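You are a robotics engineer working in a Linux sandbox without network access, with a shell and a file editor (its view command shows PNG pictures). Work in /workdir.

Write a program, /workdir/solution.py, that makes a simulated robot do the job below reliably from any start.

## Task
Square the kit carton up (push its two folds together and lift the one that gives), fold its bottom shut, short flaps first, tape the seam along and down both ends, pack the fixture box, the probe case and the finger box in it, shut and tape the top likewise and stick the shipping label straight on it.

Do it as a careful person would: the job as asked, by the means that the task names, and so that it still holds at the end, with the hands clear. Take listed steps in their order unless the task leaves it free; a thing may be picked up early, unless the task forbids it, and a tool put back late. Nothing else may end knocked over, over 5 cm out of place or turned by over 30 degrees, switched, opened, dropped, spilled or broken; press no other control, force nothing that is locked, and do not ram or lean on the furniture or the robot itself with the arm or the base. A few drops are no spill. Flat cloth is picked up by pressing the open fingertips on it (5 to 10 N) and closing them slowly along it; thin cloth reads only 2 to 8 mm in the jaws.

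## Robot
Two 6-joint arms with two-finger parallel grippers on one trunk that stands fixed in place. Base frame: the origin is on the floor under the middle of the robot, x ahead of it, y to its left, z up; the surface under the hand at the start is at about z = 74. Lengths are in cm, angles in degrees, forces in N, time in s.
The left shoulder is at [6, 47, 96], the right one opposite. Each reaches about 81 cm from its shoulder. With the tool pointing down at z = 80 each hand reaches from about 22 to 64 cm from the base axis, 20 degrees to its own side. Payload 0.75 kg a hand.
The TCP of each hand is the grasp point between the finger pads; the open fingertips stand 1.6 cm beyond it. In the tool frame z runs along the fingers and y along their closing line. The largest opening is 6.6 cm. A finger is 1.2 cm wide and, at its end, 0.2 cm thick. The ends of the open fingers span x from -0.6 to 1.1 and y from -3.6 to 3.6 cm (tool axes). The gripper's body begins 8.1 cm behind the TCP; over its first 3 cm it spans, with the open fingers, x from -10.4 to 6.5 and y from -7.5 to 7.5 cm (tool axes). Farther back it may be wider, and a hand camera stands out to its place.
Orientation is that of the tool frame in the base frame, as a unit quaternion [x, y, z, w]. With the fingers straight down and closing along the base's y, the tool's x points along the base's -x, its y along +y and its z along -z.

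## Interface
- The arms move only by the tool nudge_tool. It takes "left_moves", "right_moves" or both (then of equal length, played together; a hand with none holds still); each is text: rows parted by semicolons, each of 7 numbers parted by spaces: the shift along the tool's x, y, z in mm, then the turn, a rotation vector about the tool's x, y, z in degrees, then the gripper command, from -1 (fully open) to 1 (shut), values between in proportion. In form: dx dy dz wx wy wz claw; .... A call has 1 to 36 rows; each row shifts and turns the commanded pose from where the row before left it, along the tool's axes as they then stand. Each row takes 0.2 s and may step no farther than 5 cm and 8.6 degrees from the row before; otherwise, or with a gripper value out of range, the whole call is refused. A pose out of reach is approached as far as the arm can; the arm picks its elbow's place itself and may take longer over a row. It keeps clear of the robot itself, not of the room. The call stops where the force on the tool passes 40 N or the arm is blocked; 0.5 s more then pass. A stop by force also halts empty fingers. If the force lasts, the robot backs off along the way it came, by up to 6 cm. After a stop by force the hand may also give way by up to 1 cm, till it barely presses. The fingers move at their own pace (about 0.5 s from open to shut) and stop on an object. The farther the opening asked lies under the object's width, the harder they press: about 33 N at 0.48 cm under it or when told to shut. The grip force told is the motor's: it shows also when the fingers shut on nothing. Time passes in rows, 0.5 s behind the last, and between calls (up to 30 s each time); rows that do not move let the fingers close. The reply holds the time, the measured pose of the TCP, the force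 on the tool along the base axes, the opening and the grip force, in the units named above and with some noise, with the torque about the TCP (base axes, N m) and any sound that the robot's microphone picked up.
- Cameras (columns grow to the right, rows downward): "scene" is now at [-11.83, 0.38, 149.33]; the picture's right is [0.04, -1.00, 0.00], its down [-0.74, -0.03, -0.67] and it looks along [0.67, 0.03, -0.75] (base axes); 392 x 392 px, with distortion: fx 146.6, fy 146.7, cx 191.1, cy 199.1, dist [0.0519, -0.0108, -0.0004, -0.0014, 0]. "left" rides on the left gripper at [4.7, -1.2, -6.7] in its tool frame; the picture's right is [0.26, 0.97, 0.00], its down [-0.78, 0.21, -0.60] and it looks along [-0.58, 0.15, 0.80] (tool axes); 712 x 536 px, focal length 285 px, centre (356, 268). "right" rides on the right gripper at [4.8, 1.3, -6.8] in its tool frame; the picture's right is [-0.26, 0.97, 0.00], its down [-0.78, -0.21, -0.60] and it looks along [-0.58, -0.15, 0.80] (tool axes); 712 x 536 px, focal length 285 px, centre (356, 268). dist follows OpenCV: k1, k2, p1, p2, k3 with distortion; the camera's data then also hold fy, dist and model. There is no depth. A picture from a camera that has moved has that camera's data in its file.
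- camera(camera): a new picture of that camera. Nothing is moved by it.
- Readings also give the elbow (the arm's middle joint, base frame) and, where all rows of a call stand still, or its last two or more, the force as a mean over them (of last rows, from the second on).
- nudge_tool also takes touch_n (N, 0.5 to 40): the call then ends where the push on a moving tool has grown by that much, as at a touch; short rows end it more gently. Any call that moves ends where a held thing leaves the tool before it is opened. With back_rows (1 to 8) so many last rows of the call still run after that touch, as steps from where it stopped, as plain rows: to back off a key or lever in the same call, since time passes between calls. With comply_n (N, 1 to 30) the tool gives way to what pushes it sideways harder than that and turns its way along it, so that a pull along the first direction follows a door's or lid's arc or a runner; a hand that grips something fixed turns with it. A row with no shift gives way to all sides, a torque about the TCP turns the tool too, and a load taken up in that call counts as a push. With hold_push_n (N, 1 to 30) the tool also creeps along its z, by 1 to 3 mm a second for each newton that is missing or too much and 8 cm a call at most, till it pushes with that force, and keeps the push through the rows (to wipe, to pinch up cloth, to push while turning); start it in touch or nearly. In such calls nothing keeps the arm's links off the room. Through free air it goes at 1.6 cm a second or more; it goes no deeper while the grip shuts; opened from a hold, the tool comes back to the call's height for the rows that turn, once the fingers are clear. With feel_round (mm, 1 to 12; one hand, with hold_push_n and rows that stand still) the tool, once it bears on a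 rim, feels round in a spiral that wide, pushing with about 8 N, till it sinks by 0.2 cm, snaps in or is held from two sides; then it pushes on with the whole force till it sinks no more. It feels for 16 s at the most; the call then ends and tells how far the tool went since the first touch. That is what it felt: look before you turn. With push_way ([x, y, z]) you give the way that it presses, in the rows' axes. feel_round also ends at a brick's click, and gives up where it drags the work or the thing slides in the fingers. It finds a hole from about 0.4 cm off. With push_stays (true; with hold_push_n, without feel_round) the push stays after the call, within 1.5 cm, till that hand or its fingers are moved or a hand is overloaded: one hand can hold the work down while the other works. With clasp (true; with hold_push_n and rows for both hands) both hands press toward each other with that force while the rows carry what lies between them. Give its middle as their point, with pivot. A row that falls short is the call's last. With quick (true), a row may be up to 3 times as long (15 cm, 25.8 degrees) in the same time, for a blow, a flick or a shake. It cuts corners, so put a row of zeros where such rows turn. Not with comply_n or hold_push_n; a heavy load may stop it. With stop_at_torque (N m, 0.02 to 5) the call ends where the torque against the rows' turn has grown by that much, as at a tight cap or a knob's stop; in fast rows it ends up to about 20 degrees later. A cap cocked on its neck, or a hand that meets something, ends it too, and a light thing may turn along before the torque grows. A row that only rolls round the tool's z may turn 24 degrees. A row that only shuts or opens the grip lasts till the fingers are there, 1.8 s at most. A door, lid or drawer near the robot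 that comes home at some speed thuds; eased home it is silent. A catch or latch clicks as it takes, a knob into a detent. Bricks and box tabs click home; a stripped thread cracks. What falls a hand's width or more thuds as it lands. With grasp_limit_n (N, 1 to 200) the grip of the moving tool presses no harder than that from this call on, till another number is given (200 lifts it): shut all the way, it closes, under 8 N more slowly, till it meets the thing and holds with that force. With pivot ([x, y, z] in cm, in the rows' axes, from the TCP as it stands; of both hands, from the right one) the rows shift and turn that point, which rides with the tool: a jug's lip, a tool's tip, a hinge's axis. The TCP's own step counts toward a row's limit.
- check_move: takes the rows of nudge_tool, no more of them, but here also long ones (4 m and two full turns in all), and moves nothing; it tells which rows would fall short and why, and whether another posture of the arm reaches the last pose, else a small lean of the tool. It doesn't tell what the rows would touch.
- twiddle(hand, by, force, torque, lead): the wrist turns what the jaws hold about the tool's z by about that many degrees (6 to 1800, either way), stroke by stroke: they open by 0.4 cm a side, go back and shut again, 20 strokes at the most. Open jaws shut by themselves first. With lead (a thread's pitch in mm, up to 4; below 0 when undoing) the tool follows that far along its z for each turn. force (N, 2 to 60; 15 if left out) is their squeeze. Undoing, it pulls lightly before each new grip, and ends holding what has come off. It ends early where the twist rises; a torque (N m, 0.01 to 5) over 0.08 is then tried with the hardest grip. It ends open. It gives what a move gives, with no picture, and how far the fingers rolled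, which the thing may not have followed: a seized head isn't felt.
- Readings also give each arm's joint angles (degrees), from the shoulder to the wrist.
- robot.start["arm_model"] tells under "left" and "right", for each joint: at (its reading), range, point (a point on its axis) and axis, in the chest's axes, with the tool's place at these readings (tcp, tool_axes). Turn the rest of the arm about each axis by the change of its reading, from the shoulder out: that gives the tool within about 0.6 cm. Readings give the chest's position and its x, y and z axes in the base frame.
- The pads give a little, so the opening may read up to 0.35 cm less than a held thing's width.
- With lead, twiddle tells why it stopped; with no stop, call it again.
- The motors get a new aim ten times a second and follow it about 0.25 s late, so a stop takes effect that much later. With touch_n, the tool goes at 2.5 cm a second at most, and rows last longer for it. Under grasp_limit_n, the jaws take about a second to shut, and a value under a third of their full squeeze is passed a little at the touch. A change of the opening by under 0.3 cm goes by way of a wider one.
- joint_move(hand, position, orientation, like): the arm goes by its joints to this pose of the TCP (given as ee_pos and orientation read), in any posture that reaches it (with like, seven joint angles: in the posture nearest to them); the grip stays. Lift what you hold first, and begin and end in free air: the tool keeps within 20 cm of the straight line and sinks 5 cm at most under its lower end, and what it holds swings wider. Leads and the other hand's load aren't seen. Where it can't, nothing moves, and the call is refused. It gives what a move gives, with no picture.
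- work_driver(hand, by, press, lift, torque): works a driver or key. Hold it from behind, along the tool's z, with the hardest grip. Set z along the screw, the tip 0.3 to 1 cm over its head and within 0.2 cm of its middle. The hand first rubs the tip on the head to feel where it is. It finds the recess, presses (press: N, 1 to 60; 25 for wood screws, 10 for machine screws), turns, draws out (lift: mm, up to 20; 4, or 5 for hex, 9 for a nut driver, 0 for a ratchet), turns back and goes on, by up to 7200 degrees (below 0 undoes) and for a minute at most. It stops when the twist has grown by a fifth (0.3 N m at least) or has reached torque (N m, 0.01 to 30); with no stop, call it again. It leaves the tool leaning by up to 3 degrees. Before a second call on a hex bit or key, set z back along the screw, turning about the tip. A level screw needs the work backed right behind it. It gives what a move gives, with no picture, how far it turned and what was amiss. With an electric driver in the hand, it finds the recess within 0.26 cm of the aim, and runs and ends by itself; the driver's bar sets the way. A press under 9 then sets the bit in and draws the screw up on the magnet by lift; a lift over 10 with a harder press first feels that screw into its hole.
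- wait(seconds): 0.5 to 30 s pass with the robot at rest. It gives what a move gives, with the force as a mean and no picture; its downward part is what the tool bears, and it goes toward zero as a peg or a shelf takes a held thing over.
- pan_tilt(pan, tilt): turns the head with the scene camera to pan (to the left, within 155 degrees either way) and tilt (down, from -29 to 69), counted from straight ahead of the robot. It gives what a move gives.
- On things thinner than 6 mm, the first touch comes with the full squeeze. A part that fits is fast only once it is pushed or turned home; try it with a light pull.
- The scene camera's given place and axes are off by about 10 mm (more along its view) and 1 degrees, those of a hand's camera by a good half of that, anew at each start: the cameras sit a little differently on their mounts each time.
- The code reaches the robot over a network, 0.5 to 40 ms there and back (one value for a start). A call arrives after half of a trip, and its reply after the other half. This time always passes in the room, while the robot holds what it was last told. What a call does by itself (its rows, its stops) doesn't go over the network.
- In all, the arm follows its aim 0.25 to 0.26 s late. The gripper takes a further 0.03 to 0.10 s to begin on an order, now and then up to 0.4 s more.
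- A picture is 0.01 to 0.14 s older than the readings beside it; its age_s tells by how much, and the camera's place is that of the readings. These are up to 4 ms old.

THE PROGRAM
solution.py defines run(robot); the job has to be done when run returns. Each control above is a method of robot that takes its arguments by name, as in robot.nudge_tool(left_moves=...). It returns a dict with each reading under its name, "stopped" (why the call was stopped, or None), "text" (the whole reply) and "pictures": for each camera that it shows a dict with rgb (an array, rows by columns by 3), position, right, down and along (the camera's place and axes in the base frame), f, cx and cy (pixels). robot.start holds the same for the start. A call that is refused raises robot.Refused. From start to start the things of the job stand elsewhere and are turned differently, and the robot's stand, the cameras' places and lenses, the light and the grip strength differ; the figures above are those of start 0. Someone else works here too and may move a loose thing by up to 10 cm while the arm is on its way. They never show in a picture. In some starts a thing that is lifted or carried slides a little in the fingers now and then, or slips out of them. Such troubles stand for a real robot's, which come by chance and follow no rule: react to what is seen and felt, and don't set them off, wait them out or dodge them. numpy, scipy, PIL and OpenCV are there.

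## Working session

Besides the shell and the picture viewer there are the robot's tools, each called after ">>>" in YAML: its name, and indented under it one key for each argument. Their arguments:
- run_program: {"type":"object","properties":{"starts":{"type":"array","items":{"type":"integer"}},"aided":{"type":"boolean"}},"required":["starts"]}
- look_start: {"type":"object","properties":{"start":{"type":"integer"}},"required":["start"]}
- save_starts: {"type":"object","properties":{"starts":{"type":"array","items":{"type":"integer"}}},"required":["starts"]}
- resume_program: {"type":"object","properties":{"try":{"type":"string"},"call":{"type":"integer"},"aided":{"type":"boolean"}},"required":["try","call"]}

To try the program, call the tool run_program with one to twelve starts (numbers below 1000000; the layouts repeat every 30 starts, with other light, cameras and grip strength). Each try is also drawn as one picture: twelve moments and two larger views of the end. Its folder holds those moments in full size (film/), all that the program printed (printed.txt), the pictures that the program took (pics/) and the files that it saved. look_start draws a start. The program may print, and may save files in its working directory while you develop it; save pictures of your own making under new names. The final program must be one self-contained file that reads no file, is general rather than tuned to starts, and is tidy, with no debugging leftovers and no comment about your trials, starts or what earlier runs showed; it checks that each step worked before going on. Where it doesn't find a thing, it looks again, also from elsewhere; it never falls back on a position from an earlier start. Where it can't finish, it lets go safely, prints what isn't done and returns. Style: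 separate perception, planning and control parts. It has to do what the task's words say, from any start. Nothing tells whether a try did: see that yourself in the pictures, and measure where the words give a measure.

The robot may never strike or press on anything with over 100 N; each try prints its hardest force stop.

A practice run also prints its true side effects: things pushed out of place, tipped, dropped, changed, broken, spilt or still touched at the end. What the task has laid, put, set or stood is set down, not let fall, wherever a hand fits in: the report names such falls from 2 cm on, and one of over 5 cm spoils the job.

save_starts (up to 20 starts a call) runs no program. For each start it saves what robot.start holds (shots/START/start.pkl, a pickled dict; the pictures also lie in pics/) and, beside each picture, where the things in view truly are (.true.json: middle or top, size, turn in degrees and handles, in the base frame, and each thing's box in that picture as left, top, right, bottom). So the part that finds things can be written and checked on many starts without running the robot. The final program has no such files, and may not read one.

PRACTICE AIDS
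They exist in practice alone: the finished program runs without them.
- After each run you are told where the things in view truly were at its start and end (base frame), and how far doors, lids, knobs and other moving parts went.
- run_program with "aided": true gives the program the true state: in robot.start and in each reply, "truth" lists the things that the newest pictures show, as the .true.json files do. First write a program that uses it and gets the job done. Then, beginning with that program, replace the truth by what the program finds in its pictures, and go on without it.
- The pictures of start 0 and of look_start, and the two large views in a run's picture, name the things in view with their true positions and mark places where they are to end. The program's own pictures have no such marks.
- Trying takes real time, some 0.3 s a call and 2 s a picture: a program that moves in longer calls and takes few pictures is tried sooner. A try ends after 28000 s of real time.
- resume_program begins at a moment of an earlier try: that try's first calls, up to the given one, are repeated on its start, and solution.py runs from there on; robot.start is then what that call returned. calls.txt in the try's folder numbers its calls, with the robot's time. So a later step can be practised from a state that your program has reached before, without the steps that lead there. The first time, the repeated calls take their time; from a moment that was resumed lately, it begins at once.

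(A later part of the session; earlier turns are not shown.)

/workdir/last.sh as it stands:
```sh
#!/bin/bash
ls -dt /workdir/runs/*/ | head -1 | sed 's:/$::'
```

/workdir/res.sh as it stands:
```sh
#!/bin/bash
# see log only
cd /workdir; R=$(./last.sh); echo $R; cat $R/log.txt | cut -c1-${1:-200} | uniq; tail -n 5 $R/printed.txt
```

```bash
        return (tip_at([*point[:2], TABLE + carton.lid + up], carton.place[:3, :3] @ pointing(90, 70), HEEL), -6 * Z * (up == 0))
    hold = carton.place @ tip_at([5.5, 9, carton.lid], pointing(-110, 45), HEEL)
    m.set_opening(m.left, 0)
    m.set_opening(m.right, 3.5)
    m.travel(carton.lid + 10, left=[shifted(hold, 3 * Z), hold], right=[finger(0, 3), finger(5), finger(-5)])
    m.go(m.left, (hold, -14 * Z), step=0.6)
    for end in (5.2, -5.2):
        m.go(m.right, [finger(0, 1.5), finger(0), finger(end), finger(end, 1.5)], step=0.6)
    m.move(shifted(hold, 5 * Z), finger(-5, 5), step=1.5)


E
cat > src/p8_job.py <<'E'
# ======================================================================================
# Planning: the job
# ======================================================================================

HOME = np.array([35.0, -18, 117, 0, 71, 0])  # clear of the work and of the head's view
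SURVEY = {  # postures well above the table that tell the joints' offsets apart
    "left": [[52, 52, 40, 34, 90, 110], [64, 0, 116, -46, 30, 48], [74, 34, 58, -28, 106, -38], [44, 32, 76, -20, 82, -94],
             [38, 52, 46, 42, 70, -84], [14, -30, 154, 62, 46, -138], [-10, 2, 110, 52, 76, -116]],
    "right": [[20, -24, 144, 72, 24, -42], [-6, 32, 90, 46, 88, -118], [-18, -14, 152, 54, 66, -154], [64, 26, 90, -22, 88, -34],
              [60, -12, 124, -48, 26, 30], [60, 48, 48, -40, 84, 62], [42, 42, 46, 30, 108, 74]]}
SAFE_HEIGHT = 30.0  # over the table, and over the carton however it stands


class Job:
    """The steps of the job. Each looks first, checks its result, and can be begun again after a failure."""

    def __init__(self, robot):
        self.m = Motion(robot)
        self.sight = Sight(self.m)
        self.carton = None
        self.gun = None  # while the gun is in hand: where it lay, and the hand's pose on it

    def steps(self):
        def shut(end):
            return [(f"fold the {end}'s short flaps", self.shut_short_flaps), (f"shut and tape the {end}", self.seal)]
        return [("find the carton", self.survey), ("square the carton up", self.square),
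                ("stand it bottom up", lambda: self.turn_to(BOTTOM_UP)), *shut("bottom"),
                ("turn it over", lambda: self.turn_to(UPRIGHT)), ("spread its flaps", self.open_top),
                *[(f"pack the {berth.box.name}", lambda berth=berth: self.pack(berth)) for berth in BERTHS],
                *shut("top"), ("stick the label on", self.stick_label), ("rub the label down", self.smooth_label),
                ("withdraw the hands", self.go_home)]

    # Looking

    def go_home(self, hands=HANDS):
        for name in hands:
            self.m.set_opening(self.m.arms[name], OPEN_WIDTH)
        self.m.travel(SAFE_HEIGHT, **{name: self.m.arms[name].forward(HOME) for name in hands})

    def locate_carton(self, hands=HANDS, others=()):
        """Looks at the carton from the sides; it should be as last known, or else like one of the others. Gives the views."""
        m = self.m
        for dip in (72, 62, 80):
            middle, paths = shifted(self.carton.place, self.carton.middle * Z)[:3, 3], {}
            for arm in (m.arms[name] for name in hands):
                m.set_opening(arm, OPEN_WIDTH)
                paths[arm.name] = self.sight.viewpoint(arm, middle, pointing(heading_of(middle - arm.shoulder) - 10 * arm.side, dip), 40)
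            m.travel(SAFE_HEIGHT, **paths)
            views = [self.sight.view(name) for name in hands]
            carton, share = fit_carton(views, [self.carton, *others])
            if share > 0.7:
                self.carton = carton
                return views
            self.go_home(hands)
            carton, share = fit_carton([self.sight.view("scene")], [self.carton, *others], 14)
            self.carton = carton if share > 0.7 else self.carton
        raise Failure("the carton doesn't look as it should")

    def confirm_carton(self):
        """Makes sure, with the hands about to touch it, that the carton hasn't been moved."""
        seen, share = fit_carton([self.sight.view("scene")], [self.carton], 14)
        if share > 0.7 and distance(seen.place, self.carton.place)[0] > 2:
            self.carton = seen
            raise Failure("the carton has been moved")

    def lookouts(self, arm):
        """Views of a hand's side of the table: from the head, and then from the hand as it sweeps over it."""
        self.go_home([arm.name])
        yield self.sight.view("scene")
        for x, y in ((42, 30), (54, 24), (54, 42), (34, 42), (34, 18), (54, 8)):
            target = np.array([x, arm.side * y, TABLE])
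            self.m.travel(SAFE_HEIGHT, **{arm.name: self.sight.viewpoint(arm, target, pointing(heading_of(target - arm.shoulder), 80), 40)})
            yield self.sight.view(arm.name)

    def approach(self, arm, thing, axes_for, away):
        """Finds a thing outside the carton and looks at it from near by until two looks agree. Gives its pose."""
        def allowed(points):
            return ~self.carton.holds(points)
        for view in self.lookouts(arm):
            pose, score = find_thing(view, thing, [43, 26 * arm.side, thing.height], (21, 30), allowed)
            for _ in range(3 if score > SEEN else 0):
                self.m.travel(RIM + 6, **{arm.name: self.sight.viewpoint(arm, pose[:3, 3], axes_for(pose), away)})
                seen, score = find_thing(self.sight.view(arm.name), thing, pose[:3, 3], (11, 11), allowed)
                if score > SEEN / 2 and agree(thing, seen, pose, 1.5):
                    return seen
                if score < SEEN:
                    break
                pose = seen
        raise Failure(f"the {thing.name} isn't to be found")

    # Steps

    def survey(self):
        """Finds the flat carton, and calibrates arms and cameras on it."""
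        m = self.m
        for arm in m.arms.values():
            m.jump(arm, arm.angles)
        m.move(m.left.swing_to(HOME), m.right.swing_to(HOME))
        for pan, tilt in ((0, 56), (15, 48), (-15, 48), (0, 48)):
            views = [self.sight.view("scene")]
            flat = find_flat_carton(views[0])
            if flat:
                break
            m.call("pan_tilt", pan=pan, tilt=tilt)
        else:
            raise Failure("no flat carton is to be seen")
        for arm in m.arms.values():
            for posture in SURVEY[arm.name]:
                m.go(arm, arm.swing_to(np.array(posture, float)), rest=2)
                views.append(self.sight.view(arm.name))
            m.go(arm, arm.swing_to(HOME))
        self.carton, shares = calibrate(views + [self.sight.view("scene")], flat)
        for arm in m.arms.values():
            m.jump(arm, arm.angles)
        if len(shares) < 12 or min(shares[0], shares[-1], np.percentile(shares, 15)) < 0.6:
            raise Failure("the views of the flat carton don't agree")

    def square(self):
        if self.carton.shear > FLAT:
            self.locate_carton(others=self.half_open())
        square_up(self.m, self.carton, self.confirm_carton)
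        self.carton = lock_square(self.m)
        self.locate_carton(others=self.half_open())
        if self.carton.shear < 76:
            raise Failure("the carton hasn't stayed square")

    def half_open(self):
        return [Carton(self.carton.place @ frame(-7 * Y), LYING, shear) for shear in (FLAT, 30)]

    def turn_to(self, turns):
        while self.carton.turns < turns:
            before = self.carton
            self.carton = quarter_turn(self.m, before, PACKING_PLACE if before.turns + 1 == UPRIGHT else WORK_PLACE, self.confirm_carton)
            self.locate_carton(others=[before])
            if self.carton.turns == before.turns:
                raise Failure("the carton hasn't turned")

    def open_top(self):
        self.carton = spread_flaps(self.m, self.carton, self.confirm_carton)
        self.locate_carton()
        if max(self.carton.upper[:2]) > -7:
            raise Failure("the long flaps haven't stayed apart")

    def shut_short_flaps(self):
        self.carton = fold_short_flaps(self.m, self.carton, self.confirm_carton)
        self.locate_carton()

    def seal(self):
        """Folds the upper long flaps and tapes the seam."""
        m = self.m
        self.carton = fold_long_flaps(m, self.carton, self.confirm_carton)
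        self.locate_carton(["right"])
        gun = self.approach(m.right, GUN, lambda pose: (pose @ GUN_GRIP)[:3, :3], 32)
        grasp_gun(m, gun)
        self.gun = gun, GUN_GRIP
        raise_gun(m, gun, self.carton)
        held, score = search(self.sight.view("left"), GUN, m.right.pose @ inv(GUN_GRIP), [1.5, 0, 2, 0, 12, 0])
        if score > SEEN:
            self.gun = gun, inv(held) @ m.right.pose
        lay_tape(m, self.carton, self.gun[1])
        return_gun(m, *self.gun)
        self.gun = None
        views = self.locate_carton(others=[self.carton.folded(45, 92)])
        if min(tape_shows(views, self.carton)) < 0.7:
            raise Failure("the tape doesn't cover the seam and both ends")

    def pack(self, berth):
        m, arm, box = self.m, self.m.arms[berth.hand], berth.box
        pose = self.approach(arm, box, lambda pose: box_grasp(arm, berth, pose, self.carton)[:3, :3], 24)
        pack_box(m, berth, box_grasp(arm, berth, pose, self.carton), self.carton)
        self.locate_carton()
        self.go_home()

    def stick_label(self):
        m = self.m
        label = self.approach(m.left, LABEL, lambda pose: pose[:3, :3] @ pointing(0, 40, -90), 22)
        peel_label(m, label)
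        lay_label(m, self.carton)

    def smooth_label(self):
        views = self.locate_carton()
        middle = apply(self.carton.place, [0, 0, self.carton.lid])
        label, score = max((find_thing(view, LABEL, middle, (9, 9)) for view in views), key=lambda found: found[1])
        if score < SEEN:
            raise Failure("the label isn't on the carton")
        rub_label(self.m, self.carton, label)

    # Failures

    def let_go(self):
        """Frees the hands from whatever they touch or hold."""
        m = self.m
        for arm in m.arms.values():
            arm.restart()
        m.move(**{arm.name: shifted(arm.goal, 4 * Z - 2 * arm.goal[:3, 2]) for arm in m.arms.values()}, step=1)
        if self.gun:
            m.go(m.right, m.right.raised(m.right.goal, TABLE + self.carton.lid + 24), step=1.5)
            return_gun(m, *self.gun)
            self.gun = None
        m.move(**{arm.name: arm.raised(arm.goal, TABLE + SAFE_HEIGHT) for arm in m.arms.values()}, step=2)
        for arm in m.arms.values():
            m.jump(arm, arm.angles)


def run(robot):
    job = Job(robot)
    steps = job.steps()
    for done, (name, step) in enumerate(steps):
        for tries_left in (2, 1, 0):
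            try:
                step()
                break
            except Failure as failure:
                print(f"Trying to {name}: {failure}.")
                job.let_go()
                if not tries_left:
                    print("Not done: " + "; ".join(name for name, _ in steps[done:]) + ".")
                    return
    print("The carton is packed, taped and labelled.")
E
cp src/dev.py src/dev_old.py
python3 - <<'E'
s=open('/workdir/src/dev_old.py').read()
model=[l for l in s.split('\n') if l.startswith('ARM_MODEL')][0]
audit=s[s.index('def hand_points'):s.index('def true_place')]
open('/workdir/src/dev.py','w').write('''
import pickle,base64,sys,time,zlib,traceback
np.set_printoptions(precision=2, suppress=True, linewidth=200)
LOG=open('log.txt','w')
def log(*a): print(*a,file=LOG,flush=True)
VERBOSE=set();STOP=None;FIRST=None
class Spy:
    def __init__(s,robot): s.robot=robot;s.start=robot.start;s.n=0;s.truth=robot.start.get('truth',[]);s.Refused=robot.Refused;s.pics=[];s.job=None;s.t=0
    def __getattr__(s,name):
        def f(**a):
            r=getattr(s.robot,name)(**a);s.n+=1;s.truth=r.get('truth',s.truth);s.t=r.get('t',s.t);m=s.job.m
            if name=='camera':
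                p=dict(r['pictures'][a['camera']]);p['rgb']=cv2.imencode('.jpg',p['rgb'],[1,97,cv2.IMWRITE_JPEG_SAMPLING_FACTOR,cv2.IMWRITE_JPEG_SAMPLING_FACTOR_444])[1]
                c=s.job.sight.cameras[a['camera']]
                s.pics.append(dict(n=s.n,cam=a['camera'],pic=p,truth=s.truth,pose={h:x.pose for h,x in m.arms.items()},motors={h:x.motors for h,x in m.arms.items()},carton=s.job.carton and s.job.carton.__dict__,cal=(c.grey,c.mount,c.arm and c.arm.offset,c.arm and c.arm.lean),by=[f.name for f in traceback.extract_stack()][-5:-3]))
            for l in r['text'].split('\\n'):
                k=l.split(':')[0]
                if l and not (k.startswith(('left_','right_','chest','head','truth','taken','stops so')) or k=='t' or 'joints allow' in k): log('   #%d !'%s.n,l[:170])
            return r
        return f
    def T(s,name):
        for t in s.truth:
            if t['name']==name: return t
    def angles(s):
        o=[]
        for t in sorted(s.truth,key=lambda t:t['name']):
            if 'now' in t and t['name'][:3]=='kit' and (abs(t['now'])>.5) and t['name'][11:] not in ('back wall','right wall'): o.append('%s=%.0f'%(''.join(w[0] for w in t['name'].split()[2:] if w!='flap'),t['now']))
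        f,b=s.T('kit carton'),s.T('kit carton back wall')
        if f and b: o.append('%s'%((np.array(f['centre'])+b['centre'])/2).round(1))
        return ' '.join(o)
def show(m,tag='',hands=HANDS):
    o='#%d %s'%(m.robot.n,tag)
    for h in hands:
        a=m.arms[h];P=a.pose
        o+=' %s p%s e%s %.0fd F%s w%.1f'%(h[0],P[:3,3].round(1),a.off_goal(a.contact).round(1),distance(P,a.goal)[1],a.force.round().astype(int),a.width)
    log('    ',' '.join(o.split()),'|',m.robot.angles())
'''+model+'\n'+audit.replace('mg[i]<12 or st>16','mg[i]<4 or st>25').replace('dm<4','dm<2.5')+'''
def wrapfn(name,after):
    f=globals()[name]
    def g(*a,**k):
        r=f(*a,**k);after(r,*a);return r
    globals()[name]=g
def cs(c): return ' '.join(('(%.1f %.1f) %.1f t%d sh%.0f %s %s'%(*c.place[:2,3],heading_of(c.place[:3,0]),c.turns,c.shear,np.round(c.bottom).astype(int),np.round(c.top).astype(int))).split())
SPY=[]
wrapfn('fit_carton',lambda r,V,G,*_:log('  #%d fit'%SPY[0].n,len(V),'%.2f'%r[1],*((cs(r[0]),'|',SPY[0].angles()) if V[0].camera.arm else ('scene',(inv(G[0].place)@r[0].place)[:2,3]))))
wrapfn('calibrate',lambda r,V,f:log('  cal',cs(r[0]),np.array(r[1]),'|',SPY[0].angles(),*[c.arm.offset for c in dict.fromkeys(v.camera for v in V) if c.arm]))
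def _s(r,v,th,*a):
    t=SPY[0].T(th.name.replace('tape gun','red tape gun'))
    log('  #%d see'%SPY[0].n,th.name,'hand' if v.camera.arm else 'scene','%.2f'%r[1],r[0][:3,3].round(1),'%.0f t%.0f'%(heading_of(r[0][:3,0]),np.degrees(np.arccos(min(1,r[0][2,2])))),'|',t and (t['centre'],t['yaw'],t['tilt']))
wrapfn('search',_s)
wrapfn('tape_shows',lambda r,*a:log('  tape',np.array(r)))
_move=Motion.move
def _movespy(m,left=None,right=None,**k):
    try: _move(m,left,right,**k)
    finally:
        st=[f.name for f in traceback.extract_stack()][:-1];st=[n for n in st if n not in('go','play','grip','_movespy')]
        if st[-1] in VERBOSE: show(m,st[-1],[h for h,p in zip(HANDS,(left,right)) if p is not None])
Motion.move=_movespy
def state(job,k,spy):
    return pickle.dumps(dict(n=spy.n,k=k,arms={h:{a:b for a,b in x.__dict__.items() if a!='tr'} for h,x in job.m.arms.items()},cams={h:{a:b for a,b in c.__dict__.items() if a!='arm'} for h,c in job.sight.cameras.items()},job={a:(b.__dict__ if a=='carton' and b else b) for a,b in job.__dict__.items() if a not in('m','sight')}))
_init=Job.__init__;_steps=Job.steps;_run=run
class Done(BaseException): pass
def _jobinit(job,spy):
    spy.job=job;job.first=0
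    if not STATE: return _init(job,spy)
    st=pickle.loads(base64.b64decode(STATE));spy.n=st['n'];real=spy.start;spy.start=dict(real,arm_model=ARM_MODEL,pictures={});_init(job,spy)
    for h,a in job.m.arms.items(): a.__dict__.update(st['arms'][h]);a.read(real)
    for h,d in st['cams'].items(): c=job.sight.cameras[h]=Camera.__new__(Camera);c.__dict__.update(d,arm=job.m.arms.get(h))
    job.__dict__.update(st['job']);job.carton=Carton(**st['job']['carton']);job.first=st['k']
def _stepsspy(job):
    spy=job.m.robot
    def w(k,name,f):
        def g():
            if STOP is not None and k>=STOP: open('ck_%d.pkl'%k,'wb').write(state(job,k,spy));log('END before',k,'call',spy.n);raise Done
            if k not in seen: open('ck_%d.pkl'%k,'wb').write(state(job,k,spy))
            seen.add(k);log('STEP',k,name,'call',spy.n,'t=%.0f'%spy.t)
            try: f()
            except Failure as e: log('FAIL',e);show(job.m);raise
        return g
    seen=set()
    return [(n,w(k,n,f)) for k,(n,f) in enumerate(_steps(job))][job.first:]
Job.__init__=_jobinit;Job.steps=_stepsspy
def run(robot):
    spy=Spy(robot);SPY[:]=[spy]
    try: _run(spy)
    except Done: pass
    finally: log('calls',spy.n,'t',spy.t,'cpu %.0f'%time.process_time());pickle.dump(spy.pics,open('pics.pkl','wb'))
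''')
E
cat > mk.sh <<'E'
#!/bin/bash
# mk.sh 'python settings' [checkpoint.pkl]   (dev build);  mk.sh final  (plain build)
cd /workdir
if [ "$1" = final ]; then cat src/p[0-9]*.py > solution.py; else
if [ -n "$2" ]; then ST="STATE='$(base64 -w0 $2)'"; else ST="STATE=None"; fi
(cat src/p[0-9]*.py src/dev.py; echo "$ST"; echo "$1") > solution.py; fi
python3 -m py_compile solution.py
E
ls src/p*; LC_ALL=C ls src/p[0-9]*.py; mv src/p1b_things.py src/p2_things.py; mv src/p2_control.py src/p3_control.py; mv src/p3_camera.py src/p4a_camera.py; mv src/p4_find.py src/p4b_find.py; ./mk.sh 'VERBOSE={"fold_short_flaps","fold_long_flaps","lay_tape"};STOP=5'; python3 -m pyflakes solution.py 2>/dev/null | head
```

```text
src/p0_head.py
src/p1_geometry.py
src/p1b_things.py
src/p2_control.py
src/p3_camera.py
src/p4_find.py
src/p5_carton.py
src/p6_tape.py
src/p7_pack.py
src/p8_job.py
src/p0_head.py
src/p1_geometry.py
src/p1b_things.py
src/p2_control.py
src/p3_camera.py
src/p4_find.py
src/p5_carton.py
src/p6_tape.py
src/p7_pack.py
src/p8_job.py
```

>>> run_program:
  starts: [1]
  aided: true

```text
start 1: the program ran to its end; ended at 248 s after 147 calls; force stops 0; side effects: none; picture: runs/058_start1/film.png
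truly, at the start (base frame, cm): kit carton middle [43.0, 3.5, 74.2], turned -90.0 degrees; fixture box middle [30.1, 26.3, 76.2], turned 98.0 degrees; kit carton inside top [38.5, 3.5, 82.8], turned -90.0 degrees; probe case middle [63.9, 19.1, 75.4], turned -93.0 degrees; finger box middle [35.7, -32.4, 75.7], turned -115.0 degrees; shipping label middle [50.7, 30.0, 81.5], turned -88.0 degrees; kit carton back bottom flap middle [33.6, -13.5, 75.2], turned to 0.0 degrees (shut 90.0, open 0.0); kit carton back wall middle [43.0, -13.5, 75.2], turned to 178.0 degrees (shut 90.0, open 0.0); label feeder middle [53.3, 30.1, 77.7], turned -88.0 degrees; kit carton left wall middle [43.0, 7.0, 74.9], turned to 2.0 degrees (shut 90.0, open 0.0); kit carton left bottom flap middle [34.0, 7.0, 74.9], turned to 0.0 degrees (shut 90.0, open 0.0); kit carton front bottom flap middle [33.6, 3.5, 74.2], turned to 0.0 degrees (shut 90.0, open 0.0); kit carton left top flap middle [52.0, 7.0, 74.9], turned to 0.0 degrees (shut 90.0, open 0.0); kit carton back top flap middle [52.4, -13.5, 75.2], turned to 0.0 degrees (shut 90.0, open 0.0); kit carton front top flap middle [52.4, 3.5, 74.2], turned to 0.0 degrees (shut 90.0, open 0.0)
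truly, at the end (base frame, cm): kit carton middle [38.1, -0.5, 87.6], turned -89.0 degrees; fixture box middle [30.1, 26.3, 76.2], turned 98.0 degrees; kit carton inside top [46.7, -0.4, 92.1], turned -89.0 degrees; probe case middle [63.9, 19.1, 75.4], turned -93.0 degrees; finger box middle [35.7, -32.4, 75.7], turned -115.0 degrees; shipping label middle [50.7, 30.0, 81.5], turned -88.0 degrees; kit carton left bottom flap middle [46.6, 12.1, 96.6], turned to -9.1 degrees (shut 90.0, open 0.0); kit carton front bottom flap middle [37.9, -0.5, 97.0], turned to -1.4 degrees (shut 90.0, open 0.0); kit carton left wall middle [46.6, 11.4, 87.6], turned to 87.6 degrees (shut 90.0, open 0.0); kit carton back bottom flap middle [55.5, -1.0, 97.0], turned to -1.3 degrees (shut 90.0, open 0.0); kit carton right wall middle [46.9, -12.9, 87.6], turned to 87.6 degrees (shut 90.0, open 0.0); kit carton right bottom flap middle [47.0, -8.8, 91.0], turned to 107.7 degrees (shut 90.0, open 0.0); kit carton back wall middle [55.4, -1.0, 87.6], turned to 92.4 degrees (shut 90.0, open 0.0); kit carton left top flap middle [46.6, 11.4, 78.7], turned to -0.0 degrees (shut 90.0, open 0.0); kit carton right top flap middle [46.9, -12.9, 78.7], turned to 0.0 degrees (shut 90.0, open 0.0); kit carton front top flap middle [38.0, -0.5, 78.3], turned to -0.4 degrees (shut 90.0, open 0.0)
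truly, parts that move: kit carton back bottom flap turns from 90 (shut) to 0 (open) degrees: 0 at the start, -4.6 to 0 on the way, -1.3 at the end; kit carton back wall turns from 90 (shut) to 0 (open) degrees: 178 at the start, 88.8 to 178 on the way, 92.4 at the end; kit carton left wall turns from 90 (shut) to 0 (open) degrees: 2 at the start, 2 to 91.2 on the way, 87.6 at the end; kit carton left bottom flap turns from 90 (shut) to 0 (open) degrees: 0 at the start, -20.6 to 0 on the way, -9.1 at the end; kit carton front bottom flap turns from 90 (shut) to 0 (open) degrees: 0 at the start, -1.5 to 0.8 on the way, -1.4 at the end; kit carton left top flap turns from 90 (shut) to 0 (open) degrees: 0 at the start, 0 to 0 on the way, -0 at the end; kit carton back top flap turns from 90 (shut) to 0 (open) degrees: 0 at the start, 0 to 1.8 on the way, 1.8 at the end; kit carton front top flap turns from 90 (shut) to 0 (open) degrees: 0 at the start, -7.9 to 1.1 on the way, -0.4 at the end
Trying to fold the bottom's short flaps: a short flap would not bend in.
Trying to fold the bottom's short flaps: a short flap would not bend in.
Trying to fold the bottom's short flaps: the carton has been moved.
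Not done: fold the bottom's short flaps; shut and tape the bottom; turn it over; spread its flaps; pack the probe case; pack the finger box; pack the fixture box; fold the top's short flaps; shut and tape the top; stick the label on; rub the label down; withdraw the hands.
```

```bash
cd /workdir && ./res.sh 220
```

```text
/workdir/runs/058_start1
STEP 0 find the carton call 0 t=0
  cal (43.6 -5.3) -0.5 t0 sh2 [0 0 0 0] [0 0 0 0] [1.   1.   1.   1.   0.94 0.84 1.   1.   1.   0.92 0.93 1.   1.   1.   1.   1.  ] | lw=2 [43.  -5.  74.7] [ 2.2   0.96 -1.13 -5.2  -2.65  2.48] [-0.7  -0.39 -0.2   0.67 -
STEP 1 square the carton up call 38 t=80
  #46 fit 1 1.00 scene [-0.03 -0.03]
  #75 fit 2 0.67 (44.6 -6.3) 0.6 t0 sh81 [-1 0 0 43] [ 0 0 -1 -2] | bb=-5 fb=1 lw=81 rb=39 [44.  -6.1 82.8]
  #82 fit 1 0.90 scene [-0.47 -0.59]
  #88 fit 2 0.78 (44.6 -6.2) 0.7 t0 sh81 [-3 -4 -1 43] [ 0 0 -1 0] | bb=-5 fb=1 lw=81 rb=39 [44.  -6.1 82.8]
STEP 2 stand it bottom up call 88 t=157
  #98 fit 1 0.89 scene [-0.04 -0.18]
  #111 fit 2 0.89 (45.1 -5.8) 2.5 t1 sh82 [ 0 -4 0 39] [0 0 0 0] | bb=-3 fb=1 ft=1 lw=82 rb=39 [44.3 -5.6 87.6]
STEP 3 fold the bottom's short flaps call 111 t=197
  #117 fit 1 0.66 scene [1.18 3.33]
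     #118 fold_short_flaps l p[46.4 9.2 92.4] e[2. 0.9 4.3] 4d F[-10 7 26] w6.6 r p[ 46.3 -21.2 88.1] e[ 0.6 -1.5 -0.1] 2d F[-5 0 -1] w6.6 | bb=-1 fb=1 ft=-7 lb=-11 lw=91 rb=172 [47.3 -6.1 87.6]
     #119 fold_short_flaps l p[42. 5.7 93.7] e[-0.1 -0.2 -0.4] 0d F[ 7 -5 0] w6.6 r p[ 48.2 -17.6 94.5] e[ 0.1 -0.1 0.3] 0d F[-6 -3 1] w6.5 | bb=-1 fb=1 lb=-2 lw=88 rb=110 [46.8 -6.1 87.6]
FAIL a short flap would not bend in
     #119 l p[42. 5.7 93.7] e[-0.1 -0.2 -0.4] 0d F[ 7 -5 0] w6.6 r p[ 48.2 -17.6 94.5] e[ 0.1 -0.1 0.3] 0d F[-6 -3 1] w6.5 | bb=-1 fb=1 lb=-2 lw=88 rb=110 [46.8 -6.1 87.6]
STEP 3 fold the bottom's short flaps call 123 t=219
  #129 fit 1 0.69 scene [3.92 2.42]
     #130 fold_short_flaps l p[46.3 9. 92.4] e[2. 0.7 4.2] 5d F[-8 6 24] w6.6 r p[ 46.2 -21.4 88.3] e[ 0.5 -1.7 0.1] 2d F[-7 0 0] w6.6 | bb=-1 fb=-2 ft=-8 lb=-21 lw=89 rb=169 [49.8 -6.  87.6]
     #131 fold_short_flaps l p[42. 5.8 93.9] e[-0.1 -0. -0.3] 0d F[ 6 -5 0] w6.6 r p[ 48.2 -17.6 94.7] e[ 0.1 -0.1 0.5] 1d F[-6 -3 0] w6.5 | bb=-1 fb=-2 lb=-8 lw=88 rb=108 [48.8 -6.  87.6]
FAIL a short flap would not bend in
     #131 l p[42. 5.8 93.9] e[-0.1 -0. -0.3] 0d F[ 6 -5 0] w6.6 r p[ 48.2 -17.6 94.7] e[ 0.1 -0.1 0.5] 1d F[-6 -3 0] w6.5 | bb=-1 fb=-2 lb=-8 lw=88 rb=108 [48.8 -6.  87.6]
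STEP 3 fold the bottom's short flaps call 135 t=237
  #143 fit 1 0.77 scene [5.63 1.6 ]
FAIL the carton has been moved
     #143 l p[44.3 11.8 94.1] e[-0.1 -0. -0.1] 0d F[0 0 3] w6.6 r p[ 45.8 -23.4 94.2] e[-0.1 0. -0. ] 1d F[ 6 2 -2] w6.5 | bb=-1 fb=-1 ft=-1 lb=-10 lw=88 rb=108 [48.6 -3.  89.6]
calls 147 t 248.3 cpu 13
Trying to fold the bottom's short flaps: a short flap would not bend in.
Trying to fold the bottom's short flaps: a short flap would not bend in.
Trying to fold the bottom's short flaps: the carton has been moved.
Not done: fold the bottom's short flaps; shut and tape the bottom; turn it over; spread its flaps; pack the probe case; pack the finger box; pack the fixture box; fold the top's short flaps; shut and tape the top; stick the label on; rub the label down; withdraw the hands.
```

```bash
cd /workdir; ls; wc -l src/*; cat mk.sh res.sh py.sh
```

```text
__pycache__
dry.py
last.sh
lib.py
mk.sh
pics
py.sh
res.sh
runs
see.sh
sheet.py
shots
solution.py
src
start0
tile.py
v
   110 src/base0.py
   132 src/base1.py
   129 src/dev.py
   128 src/dev_old.py
    25 src/e1.py
    19 src/e10.py
     9 src/e11.py
    20 src/e12.py
    22 src/e13.py
    46 src/e14.py
    25 src/e15.py
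    25 src/e16.py
    21 src/e17.py
    26 src/e18.py
    19 src/e19.py
    11 src/e2.py
    12 src/e20.py
    23 src/e21.py
    18 src/e22.py
    27 src/e23.py
     9 src/e24.py
    15 src/e25.py
    18 src/e26.py
    15 src/e27.py
    16 src/e28.py
    17 src/e29.py
    22 src/e3.py
    24 src/e30.py
    25 src/e4.py
    14 src/e5.py
    18 src/e6.py
    17 src/e7.py
    14 src/e8.py
    19 src/e9.py
    11 src/p0_head.py
    94 src/p1_geometry.py
   117 src/p2_things.py
   268 src/p3_control.py
   183 src/p4a_camera.py
   105 src/p4b_find.py
   170 src/p5_carton.py
    98 src/p6_tape.py
   115 src/p7_pack.py
   219 src/p8_job.py
    43 src/vis0.py
  2513 total
#!/bin/bash
# mk.sh 'python settings' [checkpoint.pkl]   (dev build);  mk.sh final  (plain build)
cd /workdir
if [ "$1" = final ]; then cat src/p[0-9]*.py > solution.py; else
if [ -n "$2" ]; then ST="STATE='$(base64 -w0 $2)'"; else ST="STATE=None"; fi
(cat src/p[0-9]*.py src/dev.py; echo "$ST"; echo "$1") > solution.py; fi
python3 -m py_compile solution.py
#!/bin/bash
# see log only
cd /workdir; R=$(./last.sh); echo $R; cat $R/log.txt | cut -c1-${1:-200} | uniq; tail -n 5 $R/printed.txt
#!/bin/bash
cd /workdir; PYTHONPATH=$PYTHONPATH:/workdir exec python3 "$@"
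```

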